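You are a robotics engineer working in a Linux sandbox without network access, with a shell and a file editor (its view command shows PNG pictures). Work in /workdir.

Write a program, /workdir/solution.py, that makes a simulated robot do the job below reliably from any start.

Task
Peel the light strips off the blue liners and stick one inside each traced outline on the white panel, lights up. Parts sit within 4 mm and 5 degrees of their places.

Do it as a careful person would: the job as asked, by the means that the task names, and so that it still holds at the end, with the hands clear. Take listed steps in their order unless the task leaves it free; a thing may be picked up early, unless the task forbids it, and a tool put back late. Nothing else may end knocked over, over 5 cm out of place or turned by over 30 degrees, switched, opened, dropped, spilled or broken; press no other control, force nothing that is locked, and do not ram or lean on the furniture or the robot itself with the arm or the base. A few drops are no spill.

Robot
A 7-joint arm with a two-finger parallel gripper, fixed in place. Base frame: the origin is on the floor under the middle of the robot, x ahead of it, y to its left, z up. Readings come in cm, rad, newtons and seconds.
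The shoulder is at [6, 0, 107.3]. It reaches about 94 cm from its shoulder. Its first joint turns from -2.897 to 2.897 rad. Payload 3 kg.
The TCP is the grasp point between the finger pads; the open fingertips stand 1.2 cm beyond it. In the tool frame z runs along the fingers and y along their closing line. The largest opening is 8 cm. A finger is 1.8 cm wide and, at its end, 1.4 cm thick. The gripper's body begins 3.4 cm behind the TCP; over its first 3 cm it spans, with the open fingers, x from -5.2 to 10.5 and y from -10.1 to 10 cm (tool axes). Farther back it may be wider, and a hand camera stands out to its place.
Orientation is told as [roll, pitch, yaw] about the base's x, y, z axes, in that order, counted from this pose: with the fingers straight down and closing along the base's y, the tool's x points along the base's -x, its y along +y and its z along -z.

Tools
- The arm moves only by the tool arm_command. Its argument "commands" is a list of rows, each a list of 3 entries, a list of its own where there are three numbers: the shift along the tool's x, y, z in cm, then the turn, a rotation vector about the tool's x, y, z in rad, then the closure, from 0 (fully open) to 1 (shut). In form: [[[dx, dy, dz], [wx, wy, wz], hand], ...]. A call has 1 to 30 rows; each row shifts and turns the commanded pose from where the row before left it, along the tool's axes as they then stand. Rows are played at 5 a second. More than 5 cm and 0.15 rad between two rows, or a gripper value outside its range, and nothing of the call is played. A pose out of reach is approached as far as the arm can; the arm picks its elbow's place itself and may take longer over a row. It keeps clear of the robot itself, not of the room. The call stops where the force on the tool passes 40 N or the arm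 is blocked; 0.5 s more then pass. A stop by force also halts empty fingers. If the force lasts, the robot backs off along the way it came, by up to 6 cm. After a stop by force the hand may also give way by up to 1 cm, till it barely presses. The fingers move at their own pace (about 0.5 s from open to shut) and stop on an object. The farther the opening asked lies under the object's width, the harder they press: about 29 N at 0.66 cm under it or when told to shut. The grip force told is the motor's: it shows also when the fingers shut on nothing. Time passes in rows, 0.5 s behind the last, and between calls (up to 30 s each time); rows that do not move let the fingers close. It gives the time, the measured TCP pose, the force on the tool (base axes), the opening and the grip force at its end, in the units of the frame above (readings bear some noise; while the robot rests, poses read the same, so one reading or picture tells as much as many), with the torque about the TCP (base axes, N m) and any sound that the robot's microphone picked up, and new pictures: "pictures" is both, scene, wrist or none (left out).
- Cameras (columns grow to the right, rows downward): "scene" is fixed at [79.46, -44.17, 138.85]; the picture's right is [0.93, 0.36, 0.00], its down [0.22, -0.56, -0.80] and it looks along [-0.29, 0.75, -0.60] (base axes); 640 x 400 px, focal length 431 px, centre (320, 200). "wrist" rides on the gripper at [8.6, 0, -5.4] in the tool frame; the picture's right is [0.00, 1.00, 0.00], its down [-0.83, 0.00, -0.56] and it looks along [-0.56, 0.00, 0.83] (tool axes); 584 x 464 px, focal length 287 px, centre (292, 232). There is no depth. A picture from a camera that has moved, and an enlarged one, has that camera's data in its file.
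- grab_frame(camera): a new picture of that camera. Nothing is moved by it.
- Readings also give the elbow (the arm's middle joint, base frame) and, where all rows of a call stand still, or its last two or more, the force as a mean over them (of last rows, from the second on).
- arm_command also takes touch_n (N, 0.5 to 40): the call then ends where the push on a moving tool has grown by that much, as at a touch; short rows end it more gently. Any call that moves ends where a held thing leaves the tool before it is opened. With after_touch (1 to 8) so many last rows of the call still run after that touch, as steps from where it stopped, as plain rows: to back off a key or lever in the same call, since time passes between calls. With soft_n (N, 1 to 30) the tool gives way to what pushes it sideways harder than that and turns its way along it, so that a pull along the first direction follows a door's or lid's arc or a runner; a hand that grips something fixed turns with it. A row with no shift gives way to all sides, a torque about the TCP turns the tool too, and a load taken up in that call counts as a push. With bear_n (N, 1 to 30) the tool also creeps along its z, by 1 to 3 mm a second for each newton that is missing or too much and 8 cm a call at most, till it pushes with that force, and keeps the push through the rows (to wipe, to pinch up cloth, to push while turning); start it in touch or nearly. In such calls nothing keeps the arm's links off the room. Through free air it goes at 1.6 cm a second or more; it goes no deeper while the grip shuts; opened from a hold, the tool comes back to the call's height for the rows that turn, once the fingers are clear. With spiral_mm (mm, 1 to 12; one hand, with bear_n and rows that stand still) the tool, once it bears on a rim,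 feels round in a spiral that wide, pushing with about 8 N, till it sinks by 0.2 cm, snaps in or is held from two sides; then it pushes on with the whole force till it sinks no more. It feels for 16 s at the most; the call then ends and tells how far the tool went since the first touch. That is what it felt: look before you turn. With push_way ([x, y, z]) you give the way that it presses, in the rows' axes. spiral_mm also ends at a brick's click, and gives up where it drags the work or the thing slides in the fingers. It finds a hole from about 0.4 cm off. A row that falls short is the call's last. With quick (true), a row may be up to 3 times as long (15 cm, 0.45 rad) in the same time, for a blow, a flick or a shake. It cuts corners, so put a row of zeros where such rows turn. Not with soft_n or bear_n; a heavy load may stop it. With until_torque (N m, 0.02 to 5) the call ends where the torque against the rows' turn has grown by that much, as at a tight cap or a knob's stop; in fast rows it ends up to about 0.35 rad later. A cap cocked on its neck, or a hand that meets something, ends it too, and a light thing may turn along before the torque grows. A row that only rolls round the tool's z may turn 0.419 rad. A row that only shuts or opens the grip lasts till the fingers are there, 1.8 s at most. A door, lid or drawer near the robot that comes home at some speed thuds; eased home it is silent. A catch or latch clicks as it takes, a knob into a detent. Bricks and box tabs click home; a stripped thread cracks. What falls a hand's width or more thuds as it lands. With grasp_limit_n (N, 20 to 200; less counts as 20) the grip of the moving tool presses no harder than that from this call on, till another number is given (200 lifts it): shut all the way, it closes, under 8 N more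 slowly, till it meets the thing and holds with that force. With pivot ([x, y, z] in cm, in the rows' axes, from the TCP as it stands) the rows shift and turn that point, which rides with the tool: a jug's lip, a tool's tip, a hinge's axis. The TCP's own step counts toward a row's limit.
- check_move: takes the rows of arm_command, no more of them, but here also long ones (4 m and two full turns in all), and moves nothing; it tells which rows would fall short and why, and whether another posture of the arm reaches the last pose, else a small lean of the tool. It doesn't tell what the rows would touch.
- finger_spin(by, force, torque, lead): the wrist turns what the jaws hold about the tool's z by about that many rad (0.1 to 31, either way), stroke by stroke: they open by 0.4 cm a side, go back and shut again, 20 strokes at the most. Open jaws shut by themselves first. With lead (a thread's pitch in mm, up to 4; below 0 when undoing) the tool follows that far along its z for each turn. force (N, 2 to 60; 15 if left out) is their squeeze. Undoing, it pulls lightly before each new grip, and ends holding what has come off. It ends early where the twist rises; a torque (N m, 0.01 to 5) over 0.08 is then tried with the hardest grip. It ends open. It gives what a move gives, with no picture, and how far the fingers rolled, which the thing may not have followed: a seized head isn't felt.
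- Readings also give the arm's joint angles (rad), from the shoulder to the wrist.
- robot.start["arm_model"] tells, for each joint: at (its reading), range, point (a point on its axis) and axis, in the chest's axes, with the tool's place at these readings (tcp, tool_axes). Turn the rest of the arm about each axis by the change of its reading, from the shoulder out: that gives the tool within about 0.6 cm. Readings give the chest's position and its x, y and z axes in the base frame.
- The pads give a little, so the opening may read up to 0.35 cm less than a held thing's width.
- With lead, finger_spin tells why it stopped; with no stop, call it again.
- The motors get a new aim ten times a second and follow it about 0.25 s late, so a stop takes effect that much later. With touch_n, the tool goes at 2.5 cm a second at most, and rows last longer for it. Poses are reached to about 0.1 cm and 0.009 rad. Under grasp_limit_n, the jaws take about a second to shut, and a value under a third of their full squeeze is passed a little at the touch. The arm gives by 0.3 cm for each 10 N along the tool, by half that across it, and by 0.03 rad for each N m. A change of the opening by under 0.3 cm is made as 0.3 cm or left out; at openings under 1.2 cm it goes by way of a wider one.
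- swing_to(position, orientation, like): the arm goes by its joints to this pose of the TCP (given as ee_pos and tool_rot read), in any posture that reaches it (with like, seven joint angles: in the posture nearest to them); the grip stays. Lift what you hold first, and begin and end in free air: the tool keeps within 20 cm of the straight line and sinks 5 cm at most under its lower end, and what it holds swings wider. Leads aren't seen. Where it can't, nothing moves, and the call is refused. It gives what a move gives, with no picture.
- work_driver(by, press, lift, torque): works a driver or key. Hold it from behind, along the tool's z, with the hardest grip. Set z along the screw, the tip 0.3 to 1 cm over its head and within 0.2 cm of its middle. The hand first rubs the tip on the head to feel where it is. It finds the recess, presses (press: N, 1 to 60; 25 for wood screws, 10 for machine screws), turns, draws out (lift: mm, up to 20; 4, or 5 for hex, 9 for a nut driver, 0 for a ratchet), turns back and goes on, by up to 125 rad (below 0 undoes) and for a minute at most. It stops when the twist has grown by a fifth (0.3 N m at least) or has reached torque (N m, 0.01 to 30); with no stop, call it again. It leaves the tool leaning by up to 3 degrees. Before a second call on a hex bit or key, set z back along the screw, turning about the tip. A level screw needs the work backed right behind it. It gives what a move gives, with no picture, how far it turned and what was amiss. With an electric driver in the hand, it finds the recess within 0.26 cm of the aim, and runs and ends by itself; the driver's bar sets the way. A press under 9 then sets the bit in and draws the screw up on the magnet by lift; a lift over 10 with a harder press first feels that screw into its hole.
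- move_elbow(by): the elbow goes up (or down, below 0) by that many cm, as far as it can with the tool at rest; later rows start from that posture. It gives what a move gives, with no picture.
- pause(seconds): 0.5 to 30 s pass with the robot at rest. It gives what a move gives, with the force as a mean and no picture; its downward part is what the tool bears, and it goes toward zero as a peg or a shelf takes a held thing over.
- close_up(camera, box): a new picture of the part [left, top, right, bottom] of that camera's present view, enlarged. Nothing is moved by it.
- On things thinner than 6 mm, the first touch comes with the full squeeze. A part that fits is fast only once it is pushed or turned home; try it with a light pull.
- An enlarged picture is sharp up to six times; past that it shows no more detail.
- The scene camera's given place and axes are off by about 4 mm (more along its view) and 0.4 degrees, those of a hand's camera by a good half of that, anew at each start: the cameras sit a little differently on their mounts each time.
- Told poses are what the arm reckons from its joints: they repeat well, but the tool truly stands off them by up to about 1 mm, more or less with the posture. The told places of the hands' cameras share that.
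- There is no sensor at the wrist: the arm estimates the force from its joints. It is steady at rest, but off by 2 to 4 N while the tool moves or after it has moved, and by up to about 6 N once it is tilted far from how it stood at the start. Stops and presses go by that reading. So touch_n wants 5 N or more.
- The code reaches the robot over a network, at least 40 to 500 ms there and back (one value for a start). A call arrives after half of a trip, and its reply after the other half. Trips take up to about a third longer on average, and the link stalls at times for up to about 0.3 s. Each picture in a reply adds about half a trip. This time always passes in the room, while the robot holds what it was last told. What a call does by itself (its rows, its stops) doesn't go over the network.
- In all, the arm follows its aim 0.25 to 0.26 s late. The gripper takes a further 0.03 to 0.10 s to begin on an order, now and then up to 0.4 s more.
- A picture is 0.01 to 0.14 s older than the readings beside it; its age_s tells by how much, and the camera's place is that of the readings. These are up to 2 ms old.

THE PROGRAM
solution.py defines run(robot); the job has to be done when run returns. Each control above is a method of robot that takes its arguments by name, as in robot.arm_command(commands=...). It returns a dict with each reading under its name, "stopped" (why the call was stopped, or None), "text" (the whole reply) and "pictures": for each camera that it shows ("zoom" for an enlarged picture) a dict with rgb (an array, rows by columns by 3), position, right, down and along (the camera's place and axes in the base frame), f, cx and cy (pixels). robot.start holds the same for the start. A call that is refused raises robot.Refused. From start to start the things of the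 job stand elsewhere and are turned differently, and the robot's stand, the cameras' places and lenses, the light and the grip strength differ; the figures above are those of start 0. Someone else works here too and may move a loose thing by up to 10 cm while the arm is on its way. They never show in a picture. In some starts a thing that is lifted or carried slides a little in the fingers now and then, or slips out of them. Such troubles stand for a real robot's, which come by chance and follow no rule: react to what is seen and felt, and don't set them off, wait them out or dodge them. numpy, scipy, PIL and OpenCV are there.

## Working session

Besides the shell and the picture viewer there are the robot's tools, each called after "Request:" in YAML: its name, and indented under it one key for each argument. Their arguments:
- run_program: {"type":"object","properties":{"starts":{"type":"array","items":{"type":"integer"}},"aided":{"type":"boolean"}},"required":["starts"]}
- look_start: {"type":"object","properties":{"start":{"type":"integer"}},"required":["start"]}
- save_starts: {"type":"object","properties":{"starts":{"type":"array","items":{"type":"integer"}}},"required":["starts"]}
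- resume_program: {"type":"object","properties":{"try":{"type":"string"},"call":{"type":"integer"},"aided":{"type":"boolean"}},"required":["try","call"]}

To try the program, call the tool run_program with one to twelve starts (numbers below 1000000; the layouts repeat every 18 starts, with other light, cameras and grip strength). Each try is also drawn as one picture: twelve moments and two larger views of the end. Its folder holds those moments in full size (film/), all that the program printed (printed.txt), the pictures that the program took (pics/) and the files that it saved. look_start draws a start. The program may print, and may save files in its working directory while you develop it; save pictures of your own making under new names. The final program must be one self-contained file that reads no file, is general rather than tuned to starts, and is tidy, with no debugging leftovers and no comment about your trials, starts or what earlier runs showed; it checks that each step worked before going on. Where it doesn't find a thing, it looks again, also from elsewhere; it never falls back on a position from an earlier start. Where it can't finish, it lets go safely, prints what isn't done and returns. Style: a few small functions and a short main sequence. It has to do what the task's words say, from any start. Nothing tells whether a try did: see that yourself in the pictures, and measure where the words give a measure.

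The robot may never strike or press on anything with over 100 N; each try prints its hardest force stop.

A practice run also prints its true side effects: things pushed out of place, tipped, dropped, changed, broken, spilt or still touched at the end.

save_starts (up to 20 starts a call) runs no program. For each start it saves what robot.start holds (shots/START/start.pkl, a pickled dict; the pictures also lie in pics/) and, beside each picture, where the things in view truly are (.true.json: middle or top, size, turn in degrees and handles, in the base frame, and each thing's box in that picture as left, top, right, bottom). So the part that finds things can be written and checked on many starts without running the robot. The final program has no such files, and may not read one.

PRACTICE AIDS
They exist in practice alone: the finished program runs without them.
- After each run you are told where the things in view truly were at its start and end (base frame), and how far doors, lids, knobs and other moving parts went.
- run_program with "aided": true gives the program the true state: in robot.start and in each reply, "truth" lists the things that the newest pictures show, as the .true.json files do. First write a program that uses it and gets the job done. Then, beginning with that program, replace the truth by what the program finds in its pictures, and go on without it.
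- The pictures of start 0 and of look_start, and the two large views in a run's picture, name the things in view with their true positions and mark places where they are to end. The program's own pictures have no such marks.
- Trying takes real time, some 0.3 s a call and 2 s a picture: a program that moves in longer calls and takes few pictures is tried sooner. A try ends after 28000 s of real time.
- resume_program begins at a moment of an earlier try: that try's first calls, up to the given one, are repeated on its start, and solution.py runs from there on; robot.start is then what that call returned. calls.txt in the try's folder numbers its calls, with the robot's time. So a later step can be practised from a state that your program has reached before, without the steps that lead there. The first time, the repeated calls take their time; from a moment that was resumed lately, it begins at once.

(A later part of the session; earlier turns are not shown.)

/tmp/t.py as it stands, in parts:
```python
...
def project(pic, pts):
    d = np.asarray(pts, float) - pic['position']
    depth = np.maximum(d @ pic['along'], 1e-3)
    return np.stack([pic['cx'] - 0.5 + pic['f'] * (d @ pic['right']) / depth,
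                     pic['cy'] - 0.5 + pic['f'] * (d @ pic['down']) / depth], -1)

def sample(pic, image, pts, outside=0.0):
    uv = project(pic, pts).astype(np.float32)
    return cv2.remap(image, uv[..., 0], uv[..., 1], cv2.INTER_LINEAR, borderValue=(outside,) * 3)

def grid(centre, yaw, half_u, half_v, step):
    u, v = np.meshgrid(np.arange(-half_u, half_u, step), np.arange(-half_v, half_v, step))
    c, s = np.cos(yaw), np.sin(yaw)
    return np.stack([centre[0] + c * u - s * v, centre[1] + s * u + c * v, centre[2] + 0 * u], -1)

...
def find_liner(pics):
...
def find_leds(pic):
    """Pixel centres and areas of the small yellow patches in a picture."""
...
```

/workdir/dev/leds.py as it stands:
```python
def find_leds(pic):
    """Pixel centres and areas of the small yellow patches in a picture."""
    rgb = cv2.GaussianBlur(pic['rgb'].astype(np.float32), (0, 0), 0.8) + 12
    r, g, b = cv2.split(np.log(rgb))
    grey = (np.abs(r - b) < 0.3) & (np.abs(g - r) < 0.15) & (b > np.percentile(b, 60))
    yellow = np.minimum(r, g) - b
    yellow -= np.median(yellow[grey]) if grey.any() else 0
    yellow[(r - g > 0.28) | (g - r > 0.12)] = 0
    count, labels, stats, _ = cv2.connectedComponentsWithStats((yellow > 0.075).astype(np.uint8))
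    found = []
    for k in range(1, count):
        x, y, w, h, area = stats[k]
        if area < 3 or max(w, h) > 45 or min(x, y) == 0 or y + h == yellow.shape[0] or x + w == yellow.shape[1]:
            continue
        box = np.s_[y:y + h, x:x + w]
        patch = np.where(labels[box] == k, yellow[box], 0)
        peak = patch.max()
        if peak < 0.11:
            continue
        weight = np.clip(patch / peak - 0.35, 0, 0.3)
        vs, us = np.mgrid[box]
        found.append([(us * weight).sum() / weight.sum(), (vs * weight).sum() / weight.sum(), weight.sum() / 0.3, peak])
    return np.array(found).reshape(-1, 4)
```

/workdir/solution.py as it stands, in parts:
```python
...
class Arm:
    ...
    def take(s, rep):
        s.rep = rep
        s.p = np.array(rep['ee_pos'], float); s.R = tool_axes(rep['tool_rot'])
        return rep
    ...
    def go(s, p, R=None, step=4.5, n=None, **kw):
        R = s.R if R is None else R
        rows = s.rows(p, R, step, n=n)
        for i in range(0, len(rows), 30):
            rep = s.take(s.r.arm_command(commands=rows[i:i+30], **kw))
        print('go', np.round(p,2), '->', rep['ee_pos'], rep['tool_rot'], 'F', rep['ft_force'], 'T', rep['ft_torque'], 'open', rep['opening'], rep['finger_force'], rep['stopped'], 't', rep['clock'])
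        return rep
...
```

View /workdir/pics/a.png

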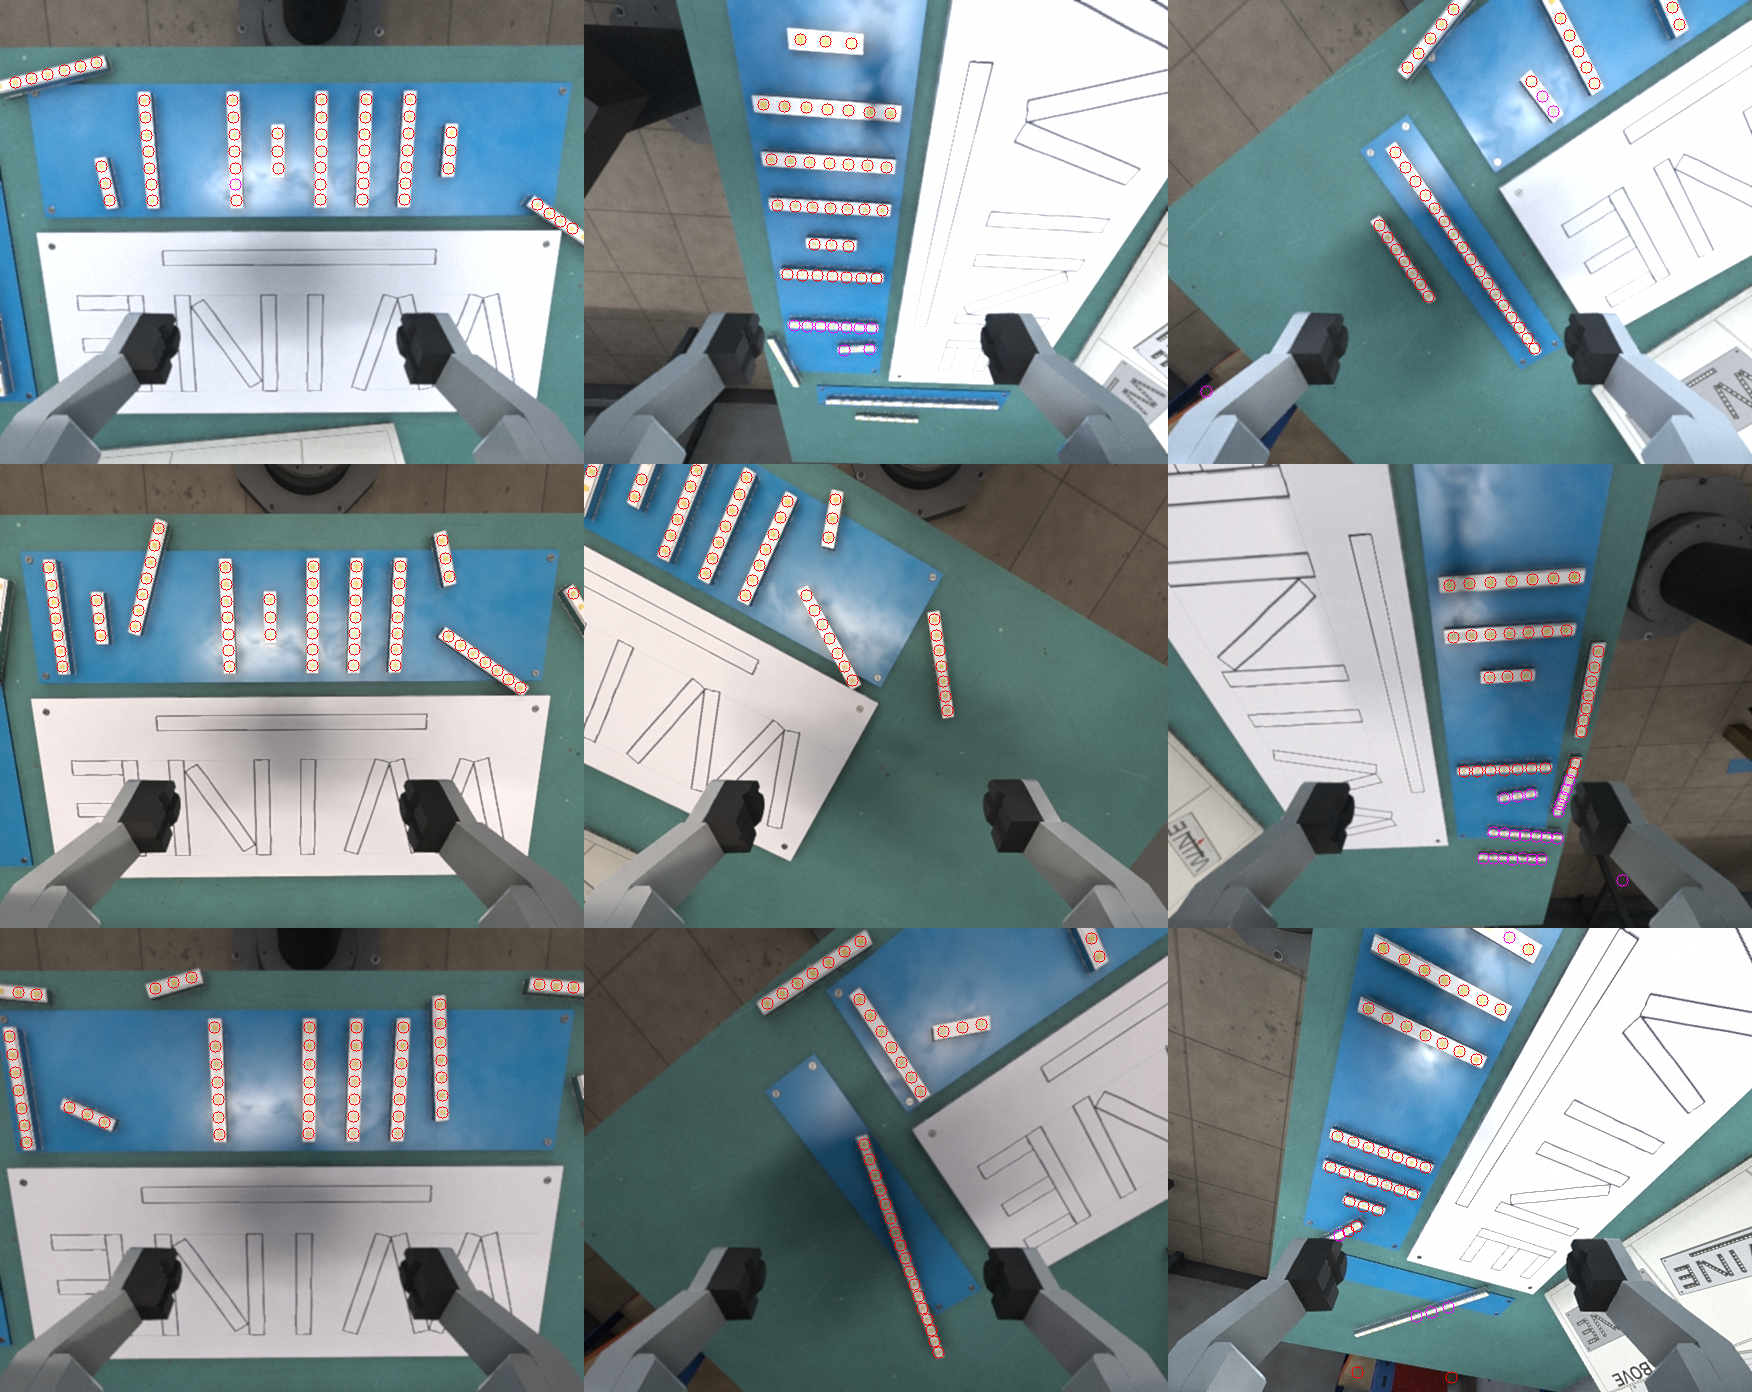

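```bash
cd /workdir; cat > dev/chain.py <<'EOF'
from scipy.optimize import least_squares
from scipy.spatial import cKDTree
KINDS = {17: 28.0, 7: 11.0, 3: 5.0}
def on_plane(pic, uv, z):
    uv = np.asarray(uv, float)
    rays = (pic['along'] + (uv[..., :1] + 0.5 - pic['cx']) / pic['f'] * pic['right']
            + (uv[..., 1:2] + 0.5 - pic['cy']) / pic['f'] * pic['down'])
    return pic['position'] + rays * (z - pic['position'][2]) / np.minimum(rays[..., 2:], -0.05)
def in_view(pic, pts, opening=8.0):
    u, v = np.moveaxis(project(pic, pts), -1, 0)
    h, w = pic['rgb'].shape[:2]
    clear = (v < 305) | (np.abs(u - pic['cx']) < 13.5 * opening - 3)
    return clear & (u > 2) & (u < w - 3) & (v > 2) & (v < h - 3)
def chains(pic, z):
    leds = find_leds(pic); out = []
    if len(leds) < 3: return out
    pts = on_plane(pic, leds[:, :2], z); tree = cKDTree(pts)
    free = np.ones(len(pts), bool)
    apart = np.linalg.norm(pts[:, None] - pts, axis=2)
    for n, length in KINDS.items():
        span = length * (n - 1) / n
        for i, j in zip(*np.nonzero(np.triu(np.abs(apart / span - 1) < 0.13))):
            slots = pts[i] + np.arange(-1, n + 1)[:, None] / (n - 1) * (pts[j] - pts[i])
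            miss, near = tree.query(slots)
            hit = (miss < 0.28) & free[near]
            if hit[0] or hit[-1] or not (hit[1] and hit[-2]) or hit.sum() < 0.8 * n: continue
            if not in_view(pic, slots[[0, -1]] * 0.75 + slots[[1, -2]] * 0.25).all(): continue
            free[near[hit]] = False
            d = pts[j] - pts[i]
            out.append(dict(n=n, c=(pts[i] + pts[j]) / 2, yaw=np.arctan2(d[1], d[0]), k=np.nonzero(hit)[0] - (n + 1) / 2, uv=leds[near[hit], :2], pic=pic))
    return out
def corrected(pic, e):
    R = pic['R']; turn = R @ Rot.from_rotvec(e[3:6]).as_matrix() @ R.T
    return dict(pic, position=pic['position'] + R @ e[:3], **{k: turn @ pic[k] for k in ('right', 'down', 'along')})
EOF
cat > dev/truth.py <<'EOF'
import json
def truth(s):
    return [t for t in json.load(open(f'/workdir/shots/{s}/pics/000_scene.true.json'))['things'] if 'strip' in t['name']]
EOF
cat dev/base.py dev/coarse.py dev/leds.py dev/chain.py dev/truth.py > /tmp/lib.py; cat /tmp/lib.py > /tmp/t.py; cat >> /tmp/t.py <<'EOF'
np.set_printoptions(suppress=True, linewidth=200, precision=3)
import sys
for s in [0, 19, 2, 21, 4, 23, 6, 25, 8, 27, 28, 29]:
    p,_=pickle.load(open(f'runs/008_start{s}/survey.pkl','rb'))
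    names=['l0','l1','l2','y0','y1','lookout']
    groups=[]
    for n in names:
        for c in chains(p[n],75.3):
            if np.linalg.norm(c['c']-p[n]['position'])>55: continue
            c['v']=n
            for g in groups:
                if g[0]['n']==c['n'] and np.linalg.norm(g[0]['c']-c['c'])<1.2:
                    if np.cos(g[0]['yaw']-c['yaw'])<0: c['k']=-c['k']
                    g.append(c); break
            else: groups.append([c])
    ng=len(groups); groups=[g for g in groups if len(g)>1]
    def res(x):
        cams={n:corrected(p[n],x[:6]) for n in names}; r=[x[:3]/0.25, x[3:6]/0.004, x[6:10]/0.1]
        for g,q in zip(groups,x[10:].reshape(-1,5)):
            d=np.array([np.cos(q[3]),np.sin(q[3]),q[4]]); d/=np.linalg.norm(d); n=g[0]['n']
            pitch=KINDS[n]/n*(1+x[6+[17,7,3].index(n)])
            r.append([q[4]/0.2])
            for c in g: r.append((project(cams[c['v']],q[:3]+c['k'][:,None]*pitch*d)-c['uv']).ravel()/1.0)
        return np.concatenate(r)
    x0=np.concatenate([np.zeros(10)]+[[*g[0]['c'],g[0]['yaw'],0] for g in groups])
    sol=least_squares(res,x0,loss='soft_l1',x_scale='jac'); x=sol.x
    T=truth(s); E=[]
    for q in x[10:].reshape(-1,5):
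        t=min(T,key=lambda t:np.linalg.norm(np.array(t['centre'])-q[:3]))
        if t['tilt']==0: E.append(q[:3]-t['centre'])
    E=np.array(E)
    print(s,ng,len(groups),'cam',x[:3],np.degrees(x[3:6]),'pitch',x[6:9],'rms',np.sqrt(np.mean(sol.fun**2)).round(2),'err',E.mean(0),E.std(0))
EOF
python3 /tmp/t.py
```

```text
0 13 10 cam [0.013 0.379 0.263] [ 0.173 -0.175  0.469] pitch [-0.    -0.001 -0.001] rms 0.33 err [-0.058  0.038  0.465] [0.049 0.031 0.076]
19 15 8 cam [0.055 0.163 0.068] [ 0.001 -0.059  0.052] pitch [ 0.    -0.     0.001] rms 0.11 err [-0.018  0.013  0.354] [0.026 0.027 0.02 ]
2 14 12 cam [-0.424  0.177  0.649] [-0.043 -0.016 -0.066] pitch [-0.001 -0.001 -0.001] rms 0.17 err [-0.083  0.     0.202] [0.027 0.035 0.045]
21 13 11 cam [-0.161  0.018  0.224] [-0.087  0.215  0.331] pitch [-0.    -0.001 -0.   ] rms 0.55 err [ 0.032 -0.035  0.521] [0.069 0.069 0.063]
4 13 12 cam [-0.378  0.285  0.146] [ 0.266  0.138 -0.082] pitch [-0.002  0.003  0.002] rms 0.16 err [-0.001  0.004  0.5  ] [0.033 0.031 0.057]
23 13 11 cam [ 0.055 -0.03  -0.001] [ 0.095  0.125 -0.037] pitch [ 0.    -0.001 -0.   ] rms 0.08 err [0.014 0.017 0.426] [0.032 0.039 0.033]
6 14 11 cam [0.155 0.024 0.189] [-0.023 -0.012 -0.189] pitch [ 0.     0.002 -0.   ] rms 0.14 err [ 0.036 -0.011  0.348] [0.032 0.044 0.038]
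25 13 12 cam [-0.14   0.047  0.361] [-0.237 -0.168  0.238] pitch [-0.    -0.008 -0.009] rms 0.46 err [0.005 0.036 0.364] [0.153 0.074 0.153]
8 13 9 cam [-0.242  0.146  0.138] [ 0.179 -0.164 -0.146] pitch [ 0.    -0.002 -0.002] rms 0.16 err [-0.086  0.009  0.361] [0.032 0.05  0.029]
27 14 8 cam [-0.028  0.169 -0.059] [-0.255  0.034  0.061] pitch [ 0.    -0.002  0.001] rms 0.79 err [4.046 4.556 0.506] [ 9.882 11.185  0.112]
28 12 12 cam [ 0.21  -0.058  0.003] [ 0.113 -0.05   0.238] pitch [-0.     0.001 -0.   ] rms 0.14 err [-0.062 -0.01   0.466] [0.031 0.029 0.028]
29 14 8 cam [ 0.089 -0.071 -0.009] [0.182 0.044 0.057] pitch [0.01  0.001 0.001] rms 0.11 err [0.128 0.069 0.321] [0.047 0.055 0.068]
```

```bash
cd /workdir; cat >> /tmp/t.py <<'EOF'
    cams={n:corrected(p[n],x[:6]) for n in names}; R={n:[] for n in names}
    for g,q in zip(groups,x[10:].reshape(-1,5)):
        d=np.array([np.cos(q[3]),np.sin(q[3]),q[4]]); d/=np.linalg.norm(d); n=g[0]['n']
        pitch=KINDS[n]/n*(1+x[6+[17,7,3].index(n)])
        for c in g: R[c['v']]+=list(project(cams[c['v']],q[:3]+c['k'][:,None]*pitch*d)-c['uv'])
    print('      ',' '.join(f"{n}:{np.mean(R[n],0).round(1)}/{np.std(R[n],0).max():.2f}/{p[n]['age_s']:.2f}" for n in names if R[n]))
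EOF
python3 /tmp/t.py | grep -v cam
```

```text
       l0:[ 0.3 -0.2]/0.15/0.09 l1:[-0.3  0.1]/0.23/0.11 l2:[-0.2 -0.4]/0.09/0.10 y0:[ 0.3 -0.2]/0.21/0.11 y1:[0.2 0.2]/0.30/0.09 lookout:[-0.1  0. ]/0.30/0.11
       l0:[ 0. -0.]/0.06/0.03 l1:[-0.1 -0. ]/0.09/0.05 l2:[0.  0.1]/0.09/0.04 y0:[ 0. -0.]/0.10/0.04 y1:[0.1 0.1]/0.11/0.03 lookout:[ 0.1 -0.1]/0.09/0.03
       l0:[ 0.1 -0. ]/0.07/0.03 l1:[0.1 0.3]/0.05/0.05 l2:[ 0. -0.]/0.06/0.05 y0:[-0.  0.]/0.12/0.06 y1:[-0. -0.]/0.10/0.03 lookout:[-0. -0.]/0.10/0.04
       l0:[ 0.2 -0.3]/0.10/0.11 l1:[1.3 0.3]/0.29/0.13 l2:[-0.5 -0.7]/0.09/0.11 y0:[-0.2  0.4]/0.33/0.11 y1:[-0.4 -0.4]/0.23/0.12 lookout:[-0.2  0.1]/0.34/0.12
       l0:[-0.  -0.2]/0.05/0.05 l1:[0.2 0.1]/0.11/0.03 l2:[-0.  -0.1]/0.08/0.03 y0:[-0.  0.]/0.13/0.04 y1:[-0.  -0.1]/0.13/0.02 lookout:[-0.1  0. ]/0.16/0.04
       l0:[-0.  0.]/0.05/0.03 l1:[ 0.  -0.1]/0.06/0.02 l2:[0.2 0.2]/0.01/0.04 y0:[-0.  0.]/0.07/0.05 y1:[ 0. -0.]/0.07/0.05 lookout:[-0. -0.]/0.07/0.02
       l0:[-0.1  0.1]/0.11/0.02 l1:[-0.  -0.1]/0.10/0.02 l2:[ 0.1 -0. ]/0.13/0.03 y0:[-0.  -0.1]/0.17/0.02 y1:[ 0. -0.]/0.10/0.02 lookout:[0.  0.1]/0.08/0.04
       l0:[0.2 0.1]/0.25/0.11 l1:[-0.7 -0. ]/0.36/0.12 l2:[ 0.1 -0.1]/0.14/0.11 y0:[ 0.2 -0.4]/0.40/0.11 y1:[0.3 0.3]/0.35/0.10 lookout:[0.3 0.1]/0.31/0.12
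       l0:[0. 0.]/0.08/0.03 l1:[ 0. -0.]/0.17/0.04 y0:[0.  0.1]/0.19/0.03 y1:[-0.1  0. ]/0.17/0.04 lookout:[ 0.1 -0.1]/0.09/0.04
       l0:[ 0.2 -0.1]/0.10/0.10 l1:[-0.5  0.3]/0.03/0.09 l2:[0.4 0.1]/0.02/0.08 y0:[-0.1  0.1]/1.89/0.10 y1:[-0.1 -0.1]/0.09/0.10 lookout:[0.2 0. ]/0.22/0.09
       l0:[-0.  -0.1]/0.07/0.04 l1:[ 0.1 -0. ]/0.09/0.04 l2:[ 0. -0.]/0.07/0.03 y0:[-0.1  0. ]/0.11/0.03 y1:[-0.  -0.1]/0.18/0.02 lookout:[-0.1  0.1]/0.13/0.04
       l0:[ 0. -0.]/0.04/0.04 l1:[-0.  0.]/0.05/0.04 l2:[ 0.  -0.1]/0.10/0.04 lookout:[-0.  0.]/0.15/0.02
```

```bash
cd /workdir; cat > dev/outl.py <<'EOF'
from scipy.ndimage import map_coordinates, uniform_filter1d
from scipy.optimize import minimize
def white_areas(pic, pts):
    red = sample(pic, pic['rgb'][..., 0], pts)
    seen = in_view(pic, pts)
    level = cv2.threshold(red[seen], 0, 255, cv2.THRESH_OTSU)[0]
    return cv2.morphologyEx(((red > level) & seen).astype(np.uint8), cv2.MORPH_CLOSE, np.ones((3, 3)))
def find_panel(pic, near):
    pts = grid(near, 0, 60, 60, 0.25)
    depth = cv2.distanceTransform(white_areas(pic, pts), cv2.DIST_L2, 5) * 0.25
    count, labels = cv2.connectedComponents((depth > 4).astype(np.uint8))
    cores = [pts[labels == k] for k in range(1, count)]
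    cores = [c for c in cores if len(c) > 3000]
    core = min(cores, key=lambda c: np.linalg.norm(c.mean(0) - near))
    (x, y), (w, h), ang = cv2.minAreaRect(core[:, :2].astype(np.float32))
    return x, y, max(w, h) + 8, min(w, h) + 8, (ang + (0 if w > h else 90) + 90) % 180 - 90, len(core) / 16 / w / h
def ink(pic):
    grey = cv2.GaussianBlur(pic['rgb'].mean(2).astype(np.float32), (0, 0), 0.6)
    paper = cv2.morphologyEx(grey, cv2.MORPH_CLOSE, np.ones((7, 7)))
    return (paper - grey) / (paper + 20)
def ink_maps(pics, pts):
    return np.array([np.where(in_view(p, pts), sample(p, p['ink'], pts), np.nan) for p in pics])
def panel_height(pics, c, yaw, hu, hv):
    def agreement(z):
        m = np.nan_to_num(ink_maps(pics, grid((c[0], c[1], z), yaw, hu, hv, 0.1)))
        return (m.sum(0) ** 2 - (m ** 2).sum(0)).sum()
    z = max(np.arange(-1.5, 1.5, 0.1) + c[2], key=agreement)
    return max(np.arange(-0.08, 0.09, 0.02) + z, key=agreement)
MARGIN = 0.23
def find_outlines(pics, c, yaw, hu, hv):
    step = 0.05
    pts = grid(c, yaw, hu, hv, step)
    m = ink_maps(pics, pts)
    lines = np.nansum(m, 0) / np.maximum(np.isfinite(m).sum(0), 1)
    lines = cv2.GaussianBlur(np.minimum(lines / np.percentile(lines, 98), 1).astype(np.float32), (0, 0), 1.4)
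    def at(p):
        d = p - pts[0, 0]
        q = ((d @ [np.cos(yaw), np.sin(yaw), 0]) / step).astype(np.float32), ((d @ [-np.sin(yaw), np.cos(yaw), 0]) / step).astype(np.float32)
        return cv2.remap(lines, q[0], q[1], cv2.INTER_LINEAR)
    cands = []
    for a in yaw + np.radians(np.arange(0, 180, 1.0)):
        cs, sn = abs(np.cos(a - yaw)), abs(np.sin(a - yaw))
        g = grid(c, a, hu * cs + hv * sn, hu * sn + hv * cs, 0.1)
        im = at(g)
        ends = cv2.blur(im, (1, 13))
        for n, length in KINDS.items():
            k, w = int(round((length / 2 + MARGIN) / 0.1)), 8
            side = cv2.blur(im, (k | 1, 1))
            parts = [np.roll(side, (i, j), (0, 1)) for i in (-w, w) for j in (-k // 2, k // 2)] + [np.roll(ends, j, 1) for j in (-k, k)]
            score = np.min(parts, 0) + 0.3 * np.mean(parts, 0) - cv2.blur(im, (2 * k - 7, 5))
            peaks = (score > 0.25) & (score == cv2.dilate(score, np.ones((9, 9))))
            cands += [(s, n, p, a) for s, p in zip(score[peaks], g[peaks])]
    found = []
    for s, n, p, a in sorted(cands, key=lambda t: -t[0]):
        if all(np.linalg.norm(p - f[2]) > 2 for f in found):
            def cost(q):
                hl, hw = KINDS[n] / 2 + q[3], 0.6 + q[4]; t = np.linspace(-1, 1, 40); one = np.ones(40)
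                u = np.array([t * hl, t * hl, one * hl, -one * hl]); v = np.array([one * hw, -one * hw, t * hw, t * hw])
                cs, sn = np.cos(q[2]), np.sin(q[2])
                return -at(np.stack([q[0] + cs * u - sn * v, q[1] + sn * u + cs * v, 0 * u], -1)).mean()
            q0 = np.array([p[0], p[1], a, MARGIN, MARGIN])
            q = minimize(cost, q0, method='Nelder-Mead', options=dict(initial_simplex=np.vstack([q0, q0 + np.diag([.05, .05, .01, .05, .05])]))).x
            found.append((s, n, np.array([q[0], q[1], c[2]]), q[2], q[3], q[4]))
    return found, lines
EOF
cat dev/base.py dev/coarse.py dev/leds.py dev/chain.py dev/outl.py dev/truth.py > /tmp/lib.py; cat /tmp/lib.py > /tmp/t.py; cat >> /tmp/t.py <<'EOF'
np.set_printoptions(suppress=True, linewidth=200, precision=2)
import time
for s in [0, 19, 2, 21, 4, 23, 6, 25, 8, 27, 28, 29]:
    p,_=pickle.load(open(f'runs/008_start{s}/survey.pkl','rb'))
    _,c=find_liner(list(p['start'].values())); c[2]=75
    P=np.array(find_panel(p['lookout'],c)); t=time.time()
    pics=[p['o0'],p['o1'],p['l1']]
    for q in pics: q['ink']=ink(q)
    yaw=np.radians(P[4]); hu,hv=P[2]/2-0.8,P[3]/2-0.8
    z=panel_height(pics,(P[0],P[1],75.2),yaw,hu,hv)
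    F,lines=find_outlines(pics,np.array([P[0],P[1],z]),yaw,hu,hv)
    print(s,P,round(z,2),[f[1] for f in F],np.array([f[0] for f in F])[[0,-2,-1]],np.mean([f[4:] for f in F],0),round(time.time()-t,1))
    if s in (4,):
        Rm=Rot.from_euler('z',yaw).as_matrix()
        for f in sorted(F,key=lambda f:(f[2]@Rm)[0]): print('    ',f[1],((f[2]-[P[0],P[1],0])@Rm)[:2],round(np.degrees(f[3]-yaw),1),np.array(f[4:]))
EOF
python3 /tmp/t.py
```

```text
0 [ 59.22  44.47  54.47  21.34 -44.59   1.  ] 75.18 [7, 7, 7, 7, 7, 7, 7, 7, 7, 17, 3, 3, 3, 3, 3, 3, 3, 3, 3, 3, 3, 3, 3, 3, 3, 3, 3, 3, 3, 3, 3, 3, 3] [0.92 0.28 0.26] [0.13 0.2 ] 4.7
19 [ 48.54  40.67  53.96  21.26 -45.     1.  ] 74.92 [7, 7, 7, 7, 7, 7, 3, 7, 3, 7, 17, 7, 3, 3, 3, 3, 3, 3, 3, 3, 3, 3, 3, 3, 3, 3, 3, 3, 3, 3, 3, 17, 3, 17, 17] [0.93 0.26 0.25] [0.18 0.21] 4.4
2 [ 51.92  37.09  54.49  21.26 -45.     1.02] 75.44 [7, 7, 7, 3, 7, 3, 7, 7, 7, 7, 7, 17, 3, 3, 3, 3, 3, 3, 3, 3, 3, 3, 3, 3, 3, 3, 3, 3, 3, 3, 3] [0.87 0.26 0.26] [0.17 0.2 ] 4.7
21 [ 45.08  51.47  54.32  21.08 -45.     1.02] 75.38 [7, 7, 7, 3, 7, 7, 7, 3, 7, 7, 7, 17, 3, 3, 3, 3, 3, 3, 3, 3, 3, 3, 3, 3, 3, 3, 3, 3, 3, 3, 3] [0.86 0.28 0.27] [0.11 0.2 ] 4.5
4 [ 52.1   44.26  54.49  21.44 -45.     1.  ] 75.3 [3, 7, 7, 3, 7, 7, 17, 7, 7, 7, 7, 7, 3, 3, 3, 3, 3, 3, 3, 3, 3, 3, 3, 3, 3, 3, 3, 3, 3, 3, 3, 3] [0.86 0.26 0.25] [0.17 0.2 ] 4.8
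     3 [-22.81   5.15] 105.3 [-0.25  0.2 ]
     7 [-21.87   1.84] 105.9 [0.19 0.21]
     3 [-21.11  -0.84] 105.9 [0.41 0.22]
     3 [-18.11  -1.22] 73.7 [0.   0.21]
     7 [-17.24   1.82] 73.9 [0.17 0.21]
     3 [-16.39   4.78] 73.9 [0.09 0.2 ]
     3 [-13.55   4.91] 105.5 [-0.06  0.2 ]
     7 [-12.66   1.8 ] 105.9 [0.17 0.19]
     3 [-11.81  -1.2 ] 105.8 [0.05 0.2 ]
     3 [-8.94 -1.28] 74.1 [-0.02  0.22]
     7 [-8.07  1.82] 74.2 [0.2  0.21]
     3 [-7.22  4.84] 74.1 [0.07 0.22]
     3 [-1.56 -1.02] 89.5 [0.35 0.19]
     7 [-1.55  1.9 ] 89.8 [0.27 0.19]
     3 [-1.55  4.84] 90.0 [0.3 0.2]
     17 [ 0.13 -8.  ] 0.0 [0.23 0.19]
     7 [3.45 1.89] 90.0 [0.29 0.2 ]
     3 [ 3.45 -1.25] 90.0 [0.17 0.2 ]
     3 [3.47 4.95] 90.0 [0.22 0.22]
     3 [6.45 4.34] 121.5 [0.18 0.22]
     7 [8.06 1.79] 122.3 [0.19 0.21]
     3 [ 9.75 -0.88] 122.2 [0.02 0.22]
     3 [11.57 -8.  ] 180.0 [0.28 0.18]
     7 [12.65  1.79] 90.0 [0.18 0.2 ]
     3 [12.65  4.99] 90.0 [-0.05  0.2 ]
     3 [12.65 -1.05] 90.0 [0.34 0.2 ]
     3 [17.63 -1.04] 90.0 [0.38 0.18]
     3 [17.65  4.7 ] 90.0 [0.24 0.2 ]
     7 [17.65  1.76] 90.0 [0.17 0.2 ]
     3 [21.13 -3.14] -0.0 [0.18 0.17]
     3 [21.13  1.73] 180.0 [0.18 0.2 ]
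     3 [21.15  6.63] 180.0 [0.2 0.2]
23 [ 45.05  44.6   53.96  21.08 -45.     1.01] 74.92 [7, 7, 7, 7, 7, 3, 3, 7, 3, 7, 7, 7, 17, 3, 3, 3, 3, 3, 3, 3, 3, 3, 3, 3, 3, 3, 3, 3, 3, 3, 3, 3] [0.91 0.26 0.26] [0.17 0.2 ] 4.4
6 [ 48.85  40.78  54.14  21.26 -45.     1.01] 75.04 [7, 7, 7, 7, 7, 17, 7, 3, 7, 7, 3, 3, 3, 3, 3, 3, 3, 3, 3, 3, 3, 3, 3, 3, 3, 3, 3, 3, 3, 3, 17, 3, 17, 3] [0.89 0.27 0.26] [0.13 0.21] 4.4
25 [ 59.17  51.16  54.14  21.08 -45.     1.02] 75.0 [7, 7, 7, 7, 7, 7, 17, 7, 7, 7, 3, 3, 3, 3, 3, 3, 3, 3, 3, 3, 3, 3, 3, 3, 3, 3, 3, 3, 3, 3, 3, 3, 3, 17, 17, 17, 7, 7, 17] [0.92 0.26 0.26] [0.11 0.2 ] 4.4
8 [ 51.69  37.18  54.14  21.08 -45.     1.01] 74.96 [7, 7, 7, 7, 7, 3, 7, 7, 17, 3, 3, 7, 7, 3, 3, 3, 3, 3, 3, 3, 3, 3, 3, 3, 3, 3, 3, 3, 3, 3, 3, 3] [0.95 0.28 0.26] [0.13 0.2 ] 4.7
27 [ 62.87  40.36  53.96  21.08 -45.     1.02] 74.98 [7, 7, 7, 7, 7, 7, 17, 7, 7, 3, 3, 7, 3, 3, 3, 3, 3, 3, 3, 3, 3, 3, 3, 3, 3, 3, 3, 3, 3, 3, 3, 3, 17, 17, 17] [0.94 0.26 0.25] [0.12 0.2 ] 4.4
28 [ 59.02  51.63  54.14  21.26 -45.     1.01] 74.96 [7, 7, 7, 7, 7, 17, 7, 3, 7, 3, 7, 7, 3, 3, 3, 3, 3, 3, 3, 3, 3, 3, 3, 3, 3, 3, 3, 3, 3, 3, 3, 3, 7, 3, 17, 7, 17, 17, 17] [0.93 0.26 0.26] [0.1 0.2] 4.2
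29 [ 55.72  48.2   53.96  21.08 -45.     1.02] 74.94 [7, 7, 7, 3, 7, 3, 3, 7, 17, 3, 3, 3, 3, 3, 3, 3, 3, 3, 3, 3, 3, 3, 17, 7, 17] [0.98 0.26 0.26] [0.19 0.21] 4.4
```

```bash
cd /workdir; cat /tmp/lib.py > /tmp/t.py; cat >> /tmp/t.py <<'EOF'
np.set_printoptions(suppress=True, linewidth=200, precision=1)
import glob,re
def rect_pts(c,yaw,hl,hw,st=0.1):
    a=np.arange(-hl,hl+1e-6,st); b=np.arange(-hw,hw+1e-6,st)
    P=np.concatenate([np.c_[a,0*a+hw],np.c_[a,0*a-hw],np.c_[0*b+hl,b],np.c_[0*b-hl,b]])
    return P@np.array([[np.cos(yaw),np.sin(yaw)],[-np.sin(yaw),np.cos(yaw)]])+c[:2]
def rdist(P,c,yaw,hl,hw):
    q=np.abs((P-c[:2])@np.array([[np.cos(yaw),-np.sin(yaw)],[np.sin(yaw),np.cos(yaw)]]))-[hl,hw]
    return np.linalg.norm(np.maximum(q,0),axis=1)+np.minimum(q.max(1),0)
iv=in_view
leaf={0:(72.2,67.6,-47),1:(71.9,51.6,-39),2:(77.1,44.6,-43),3:(72.4,61.2,-53),5:(64.7,57.9,-49),6:(60.3,66.5,-45),7:(81.6,68.8,-46),8:(76,49.9,-55),9:(74.9,63.2,-51),10:(77.1,72.2,-40),11:(78.1,64.7,-52)}
panels={}
for s in range(18):
    est=[]
    for k in (s,s+18):
        d=pickle.load(open(f'shots/{k}/start.pkl','rb')); _,c=find_liner(list(d['pictures'].values())); c[2]=75
        in_view=lambda pic,pts: iv(pic,pts,100)
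        try:
            P=np.array(find_panel(d['pictures']['scene'],c))
            if abs(P[2]-54)<2 and abs(P[3]-21)<2: est.append(P)
        except Exception as e: pass
        for cam in ('scene','wrist'):
            for t in json.load(open(f'shots/{k}/pics/000_{cam}.true.json'))['things']:
                if 'leaf' in t['name']: leaf[s]=(*t['centre'][:2],t['yaw'])
    P=np.mean(est,0); yaw=np.radians(-90 if s==13 else -45); u=np.array([np.cos(yaw),np.sin(yaw)]); v=np.array([-u[1],u[0]])
    T=truth(s); o=P[:2].copy()
    rel=np.array([[(np.array(t['centre'][:2])-o)@u,(np.array(t['centre'][:2])-o)@v] for t in T if abs((t['yaw']-np.degrees(yaw))%180-90)<0.5 and t['size'][0]<20])
    rel=rel[(abs(rel[:,1]+18.4)<0.9)&(abs(rel[:,0]%4.2-2.1)<0.9)]
    if len(rel): o=o+np.median(rel[:,0]%4.2-2.1)*u+np.median(rel[:,1]+18.4)*v
    panels[s]=(o.tolist(),float(yaw))
    out=[]
    for t in T:
        c=np.array(t['centre']); a=np.radians(t['yaw']); d=np.array([np.cos(a),np.sin(a)]); L=t['size'][0]
        ob=np.concatenate([rect_pts(np.array(w['centre']),np.radians(w['yaw']),w['size'][0]/2,0.6) for w in T if w is not t])
        pan=rect_pts(o,yaw,27,10.5)
        offs=np.arange(-(L/2-1),L/2-0.99,0.5)
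        cs=np.array([rdist(ob,c[:2]+f*d,a,0.9,2.4).min() for f in offs]); cp=np.array([rdist(pan,c[:2]+f*d,a,0.9,2.4).min() for f in offs])
        m=len(offs)//2
        if min(cs[m],cp[m])<0.35: out.append(f"{t['name'][0]}{c[:2]} t{t['tilt']} mid s{cs[m]:.1f} p{cp[m]:.1f} best {np.minimum(cs,cp).max():.1f}@{offs[np.minimum(cs,cp).argmax()]}")
    lc=''
    if s in leaf:
        x,y,a=leaf[s]; a=np.radians(a); n=np.array([-np.sin(a),np.cos(a)]); e=np.array([np.cos(a),np.sin(a)])
        hand=rect_pts(o+21.1*u+6.7*v,yaw,10.5,10.1)-[x,y]
        m=np.abs(hand@e)<21
        lc=f"hand beyond the card's foot by {(hand[m]@n).max()+9.65:.1f}" if m.any() else 'beside'
    print(s,o,len(est),lc,'; '.join(out))
json.dump(panels,open('dev/panels.json','w'))
EOF
python3 /tmp/t.py
```

```text
0 [59.1 44.3] 2 hand beyond the card's foot by 1.5 l[29.8 47.6] t0 mid s0.3 p7.0 best 1.3@-1.0; l[45.5 21.2] t0 mid s-0.2 p13.0 best 3.0@-4.5; s[81.2 25.3] t0 mid s5.9 p-0.4 best -0.1@1.5
1 [49.2 39.6] 2 hand beyond the card's foot by 1.6 l[21.3 52.9] t4 mid s7.2 p0.1 best 3.9@4.5
2 [52.  37.2] 2 hand beyond the card's foot by 3.6 s[69.2 13. ] t0 mid s6.4 p-0.2 best -0.1@1.5
3 [45.  51.3] 2 hand beyond the card's foot by 2.9 l[24.5 45.7] t0 mid s0.1 p7.1 best 1.2@-4.5; s[22.6 48.4] t0 mid s0.1 p6.0 best 0.5@1.5
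4 [52.1 44.3] 2  s[25.4 39.9] t0 mid s-0.0 p9.9 best 0.4@1.5; s[66.4 16.7] t6 mid s0.8 p0.2 best 0.5@-0.5
5 [45.  44.2] 1 hand beyond the card's foot by 4.3 l[20.6 31. ] t0 mid s0.3 p13.7 best 2.7@2.5; l[18.6 44.6] t0 mid s0.1 p7.0 best 3.5@3.5; l[30.3 34.2] t0 mid s0.0 p6.0 best 0.2@-4.5; l[39.4 23.8] t0 mid s-0.2 p7.0 best 1.2@4.5; l[27.5 35.7] t0 mid s-0.0 p7.0 best 0.1@4.5; s[18.7 39.8] t0 mid s0.3 p9.7 best 0.7@1.5; s[59.4 17.5] t15 mid s3.9 p-0.3 best 0.0@1.5
6 [48.5 40.8] 2 hand beyond the card's foot by -0.1 
7 [59.1 51.3] 2 hand beyond the card's foot by -1.5 
8 [53.7 37.7] 2 hand beyond the card's foot by 5.6 l[27.7 35.6] t0 mid s-0.3 p8.3 best 0.0@-4.5; l[25.7 37.5] t0 mid s-0.3 p8.5 best 0.0@-4.5; s[52.4 10.8] t0 mid s0.2 p8.5 best 0.6@-1.5
9 [62.7 40.7] 2 hand beyond the card's foot by 4.1 
10 [59.1 51.4] 2 hand beyond the card's foot by -2.1 l[67.7 16.6] t0 mid s0.2 p7.2 best 2.9@4.5
11 [55.6 47.8] 2 hand beyond the card's foot by 1.1 l[41.1 36.3] t0 mid s0.3 p7.0 best 1.2@-4.5; s[44.  34.4] t0 mid s0.2 p5.7 best 0.7@-1.5
12 [59.1 44.2] 2  l[53.5 23.8] t0 mid s-0.1 p7.0 best 0.8@-4.5; s[50.3 34.3] t0 mid s3.9 p0.3 best 0.4@-1.5
13 [67.8 -1.4] 2  
14 [59.1 51.3] 2  l[41.6 42.8] t0 mid s-0.1 p7.0 best 1.1@-4.5
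15 [59.1 37.2] 2  
16 [62.6 47.8] 2  
17 [55.6 40.8] 2  l[34.3 32.5] t0 mid s-0.2 p9.3 best 0.4@-4.5; l[38.1 32.2] t0 mid s0.0 p7.0 best 0.7@4.5
```

```bash
cd /workdir; cat > dev/core.py <<'EOF'
"""Take the light strips off their liners and stick one inside each outline on the white panel.

Strips are recognised by their rows of yellow LEDs, outlines by their dark lines.
Lengths are in cm, angles in rad, and places in the base frame unless said otherwise.
"""
from dataclasses import dataclass, replace
from itertools import product

import cv2
import numpy as np
from scipy.optimize import least_squares, minimize
from scipy.spatial import cKDTree
from scipy.spatial.transform import Rotation

# The parts.
UNDERLINE, LONG, SHORT = 17, 7, 3                   # a strip's kind is its number of LEDs
LENGTH = {UNDERLINE: 28.0, LONG: 11.0, SHORT: 5.0}
NAME = {UNDERLINE: "underline", LONG: "long", SHORT: "short"}
WIDTH, HEIGHT = 1.2, 1.0
OUTLINE_MARGIN = 0.22                               # an outline runs this far outside its strip

# The robot.
UP = np.array([0.0, 0.0, 1.0])
FINGERS_DOWN = np.diag([-1.0, 1.0, -1.0])
CAMERA = np.array([8.6, 0.0, -5.4])                 # tool frame
HAND_CORNERS = np.array([[x, y, -3.4] for x in (-5.2, 10.5) for y in (-10.1, 10.1)])
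FINGER_TIP, FINGER_HALF_WIDTH, FINGER_THICKNESS = 1.2, 0.9, 1.4
FULL_OPENING = 8.0
TCP_TO_WRIST, WRIST_OFFSET, WRIST_REACH = 20.7, 8.8, 70.5

# The way of working.
TIP_GAP = 0.25                                      # fingertips stay this far above a strip's underside
GOOD_FIT, FAIR_FIT = 0.17, 0.3                      # how far a strip's ends may be from their places


class Setback(Exception):
    """A step did not work; the hand has to let go and look again."""


# ---------------------------------------------------------------- geometry

def heading(yaw):
    return np.array([np.cos(yaw), np.sin(yaw), 0.0])


def yaw_of(vector):
    return np.arctan2(vector[1], vector[0])


def wrap(angle):
    return (angle + np.pi) % (2 * np.pi) - np.pi


def turn(rotvec):
    return Rotation.from_rotvec(rotvec).as_matrix()


def turn_between(a, b):
    """The smallest rotation vector that takes the unit vector a to b."""
    normal = np.cross(a, b)
    return normal * np.arctan2(np.linalg.norm(normal), a @ b) / max(np.linalg.norm(normal), 1e-9)


def tool_axes(yaw, pitch=0.0, roll=0.0):
    """Tool axes with the camera facing along yaw; a positive pitch makes it look more steeply down."""
    return Rotation.from_euler("xyz", [roll, pitch, yaw]).as_matrix() @ FINGERS_DOWN


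def grid(centre, yaw, half_length, half_width, step):
    """A level, turned grid of points, as rows by columns by 3."""
    u, v = np.meshgrid(np.arange(-half_length, half_length, step), np.arange(-half_width, half_width, step))
    return centre + u[..., None] * heading(yaw) + v[..., None] * heading(yaw + np.pi / 2)


@dataclass(eq=False)
class Slab:
    """A flat rectangular thing, told by the middle of its top and its long axis."""
    centre: np.ndarray
    axis: np.ndarray
    length: float
    width: float

    @property
    def yaw(self):
        return yaw_of(self.axis)

    def at(self, along, across=0.0):
        return (self.centre + np.multiply.outer(along, self.axis)
                + np.multiply.outer(across, heading(self.yaw + np.pi / 2)))

    def local(self, points):
        offset = points - self.centre
        return offset @ heading(self.yaw), offset @ heading(self.yaw + np.pi / 2)

    def distance(self, points):
        """Level distance of points from the footprint, negative inside."""
        along, across = self.local(points)
        a, b = np.abs(along) - self.length / 2, np.abs(across) - self.width / 2
        return np.hypot(np.maximum(a, 0), np.maximum(b, 0)) + np.minimum(np.maximum(a, b), 0)

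    def rim(self):
        along = np.linspace(-0.5, 0.5, int(self.length * 8)) * self.length
        across = np.linspace(-0.5, 0.5, int(self.width * 8)) * self.width
        return np.concatenate([self.at(along, s * self.width / 2) for s in (-1, 1)]
                              + [self.at(s * self.length / 2, across) for s in (-1, 1)])


@dataclass(eq=False)
class Strip(Slab):
    """A light strip, or the place where one is to lie."""
    kind: int = LONG
    seen_from: float = 0.0

    @staticmethod
    def of(kind, centre, axis, seen_from=0.0):
        return Strip(np.array(centre), axis / np.linalg.norm(axis), LENGTH[kind], WIDTH, kind, seen_from)

    @property
    def slots(self):
        return np.arange(self.kind) - (self.kind - 1) / 2

    def leds(self, slots=None):
        return self.at((self.slots if slots is None else slots) * self.length / self.kind)

    def misfit(self, other):
        """How far its worse end is, on the level, from the matching end of the other."""
        ends = np.array([-0.5, 0.5]) * self.length
        apart = self.at(ends) - other.at(ends * np.copysign(1, self.axis @ other.axis))
        return np.linalg.norm(apart[:, :2], axis=1).max()

    def moved(self, axes, shift):
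        return replace(self, centre=axes @ self.centre + shift, axis=axes @ self.axis)


# ---------------------------------------------------------------- pictures

def project(pic, points):
    offset = points - pic["position"]
    scale = pic["f"] / np.maximum(offset @ pic["along"], 1e-3)
    return np.stack([pic["cx"] - 0.5 + scale * (offset @ pic["right"]),
                     pic["cy"] - 0.5 + scale * (offset @ pic["down"])], -1)


def on_level(pic, pixels, z):
    """Where the rays through these pixels meet the level z."""
    rays = (pic["along"] + (pixels[:, :1] + 0.5 - pic["cx"]) / pic["f"] * pic["right"]
            + (pixels[:, 1:] + 0.5 - pic["cy"]) / pic["f"] * pic["down"])
    return pic["position"] + rays * (z - pic["position"][2]) / np.minimum(rays[:, 2:], -0.05)


def in_view(pic, points):
    """Which points lie within the picture and are not hidden by the fingers."""
    u, v = np.moveaxis(project(pic, points), -1, 0)
    rows, columns = pic["rgb"].shape[:2]
    inside = (u > 2) & (u < columns - 3) & (v > 2) & (v < rows - 3)
    if "opening" not in pic:
        return inside
    return inside & ((v < pic["cy"] + 0.255 * pic["f"]) | (np.abs(u - pic["cx"]) < 0.046 * pic["f"] * pic["opening"]))


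def sample(pic, image, points):
    """The image's values at a grid of points, NaN where they are not in view."""
    pixels = project(pic, points).astype(np.float32)
    values = cv2.remap(image.astype(np.float32), pixels[..., 0], pixels[..., 1], cv2.INTER_LINEAR)
    return np.where(in_view(pic, points), values, np.nan)


def remounted(pic, mount):
    """The hand camera's picture with its place corrected by a shift and a turn in the tool frame."""
    tool = pic["tool"]
    axes = {name: turn(tool @ mount[3:]) @ pic[name] for name in ("right", "down", "along")}
    return dict(pic, position=pic["position"] + tool @ mount[:3], **axes)


def blue_mask(pic):
    hue, saturation, value = cv2.split(cv2.cvtColor(cv2.GaussianBlur(pic["rgb"], (0, 0), 1), cv2.COLOR_RGB2HSV))
    return (hue > 96) & (hue < 111) & (saturation > 105) & (value > 50)


def ink(pic):
    """How much darker each pixel is than its surroundings, for thin lines only."""
    grey = cv2.GaussianBlur(pic["rgb"].mean(2).astype(np.float32), (0, 0), 0.6)
    paper = cv2.morphologyEx(grey, cv2.MORPH_CLOSE, np.ones((7, 7)))
    return (paper - grey) / (paper + 20)


def find_leds(pic):
    """Pixel centres and areas of the small yellow patches."""
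    red, green, blue = cv2.split(np.log(cv2.GaussianBlur(pic["rgb"].astype(np.float32), (0, 0), 0.8) + 12))
    white = (np.abs(red - blue) < 0.3) & (np.abs(green - red) < 0.15) & (blue >= np.percentile(blue, 60))
    yellow = np.minimum(red, green) - blue
    yellow -= np.median(yellow[white]) if white.any() else 0
    yellow[(red - green > 0.28) | (green - red > 0.12)] = 0
    _, labels, boxes, _ = cv2.connectedComponentsWithStats((yellow > 0.075).astype(np.uint8))
    found = []
    for label, (x, y, w, h, area) in enumerate(boxes[1:], 1):
        box = np.s_[y:y + h, x:x + w]
        patch = np.where(labels[box] == label, yellow[box], 0)
        cut_off = min(x, y) == 0 or y + h == yellow.shape[0] or x + w == yellow.shape[1]
        if area >= 3 and max(w, h) < 50 and patch.max() > 0.11 and not cut_off:
            weight = np.clip(patch / patch.max() - 0.35, 0, 0.3) / 0.3
            rows, columns = np.mgrid[box]
            found.append([np.average(columns, weights=weight), np.average(rows, weights=weight), weight.sum()])
    found = np.array(found).reshape(-1, 3)
    return found[:, :2], found[:, 2]


# ---------------------------------------------------------------- finding the strips

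def led_rows(pic, z):
    """Whole rows of LEDs near the level z, each as (rough strip, its slots that were seen, their pixels)."""
    pixels = pic["leds"]
    if len(pixels) < SHORT:
        return []
    points = on_level(pic, pixels, z)
    tree, free = cKDTree(points), np.linalg.norm(points - pic["position"], axis=1) < 60
    apart = np.linalg.norm(points[:, None] - points, axis=2)
    rows = []
    for kind, length in LENGTH.items():
        span = length * (kind - 1) / kind
        for i, j in zip(*np.nonzero(np.triu(np.abs(apart / span - 1) < 0.15))):
            step = (points[j] - points[i]) / (kind - 1)
            miss, nearest = tree.query(points[i] + np.arange(-1, kind + 1)[:, None] * step)
            hit = (miss < 0.3) & free[nearest]
            whole = hit[1] and hit[-2] and not hit[0] and not hit[-1] and hit.sum() >= 0.8 * kind
            if whole and in_view(pic, np.array([points[i] - 1.2 * step, points[j] + 1.2 * step])).all():
                free[nearest[hit]] = False
                middle = (points[i] + points[j]) / 2
                strip = Strip.of(kind, middle, step, np.linalg.norm(middle - pic["position"]))
                rows.append((strip, strip.slots[hit[1:-1]], pixels[nearest[hit]]))
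    return rows


def nudged(strip, change):
    """The strip shifted by change[:3], with its axis bent sideways and upward by change[3:]."""
    axis = strip.axis + change[3] * heading(strip.yaw + np.pi / 2) + change[4] * UP
    return replace(strip, centre=strip.centre + change[:3], axis=axis / np.linalg.norm(axis))


def fit_strip(pic, guess, slots, pixels):
    """The pose near the guess whose LEDs fall on these pixels."""
    def residuals(change):
        seen = (project(pic, nudged(guess, change).leds(slots)) - pixels) / 0.3
        return np.concatenate([seen.ravel(), change[2:] / [0.4, 1.0, 0.04]])
    return nudged(guess, least_squares(residuals, np.zeros(5), method="lm").x)


def calibrate(pics, z):
    """The hand camera's mounting error that makes the views agree, and the strips that two or more of them show."""
    tracks = []
    for view, pic in enumerate(pics):
        for strip, slots, pixels in led_rows(pic, z):
            track = next((t for t in tracks if t[0].kind == strip.kind and t[0].misfit(strip) < 2.0), None)
            if track is None:
                tracks.append(track := (strip, []))
            track[1].append((view, slots * np.sign(track[0].axis @ strip.axis), pixels))
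    tracks = [t for t in tracks if len(t[1]) > 1]
    if len(tracks) < 3:
        raise Setback("too few strips were seen from several sides")

    def strips(x):
        return [nudged(t[0], change) for t, change in zip(tracks, x[6:].reshape(-1, 5))]

    def residuals(x):
        views = [remounted(pic, x[:6]) for pic in pics]
        seen = [(project(views[view], strip.leds(slots)) - pixels).ravel() / 0.3
                for strip, track in zip(strips(x), tracks) for view, slots, pixels in track[1]]
        return np.concatenate(seen + [x[:3] / 0.2, x[3:6] / 0.004])
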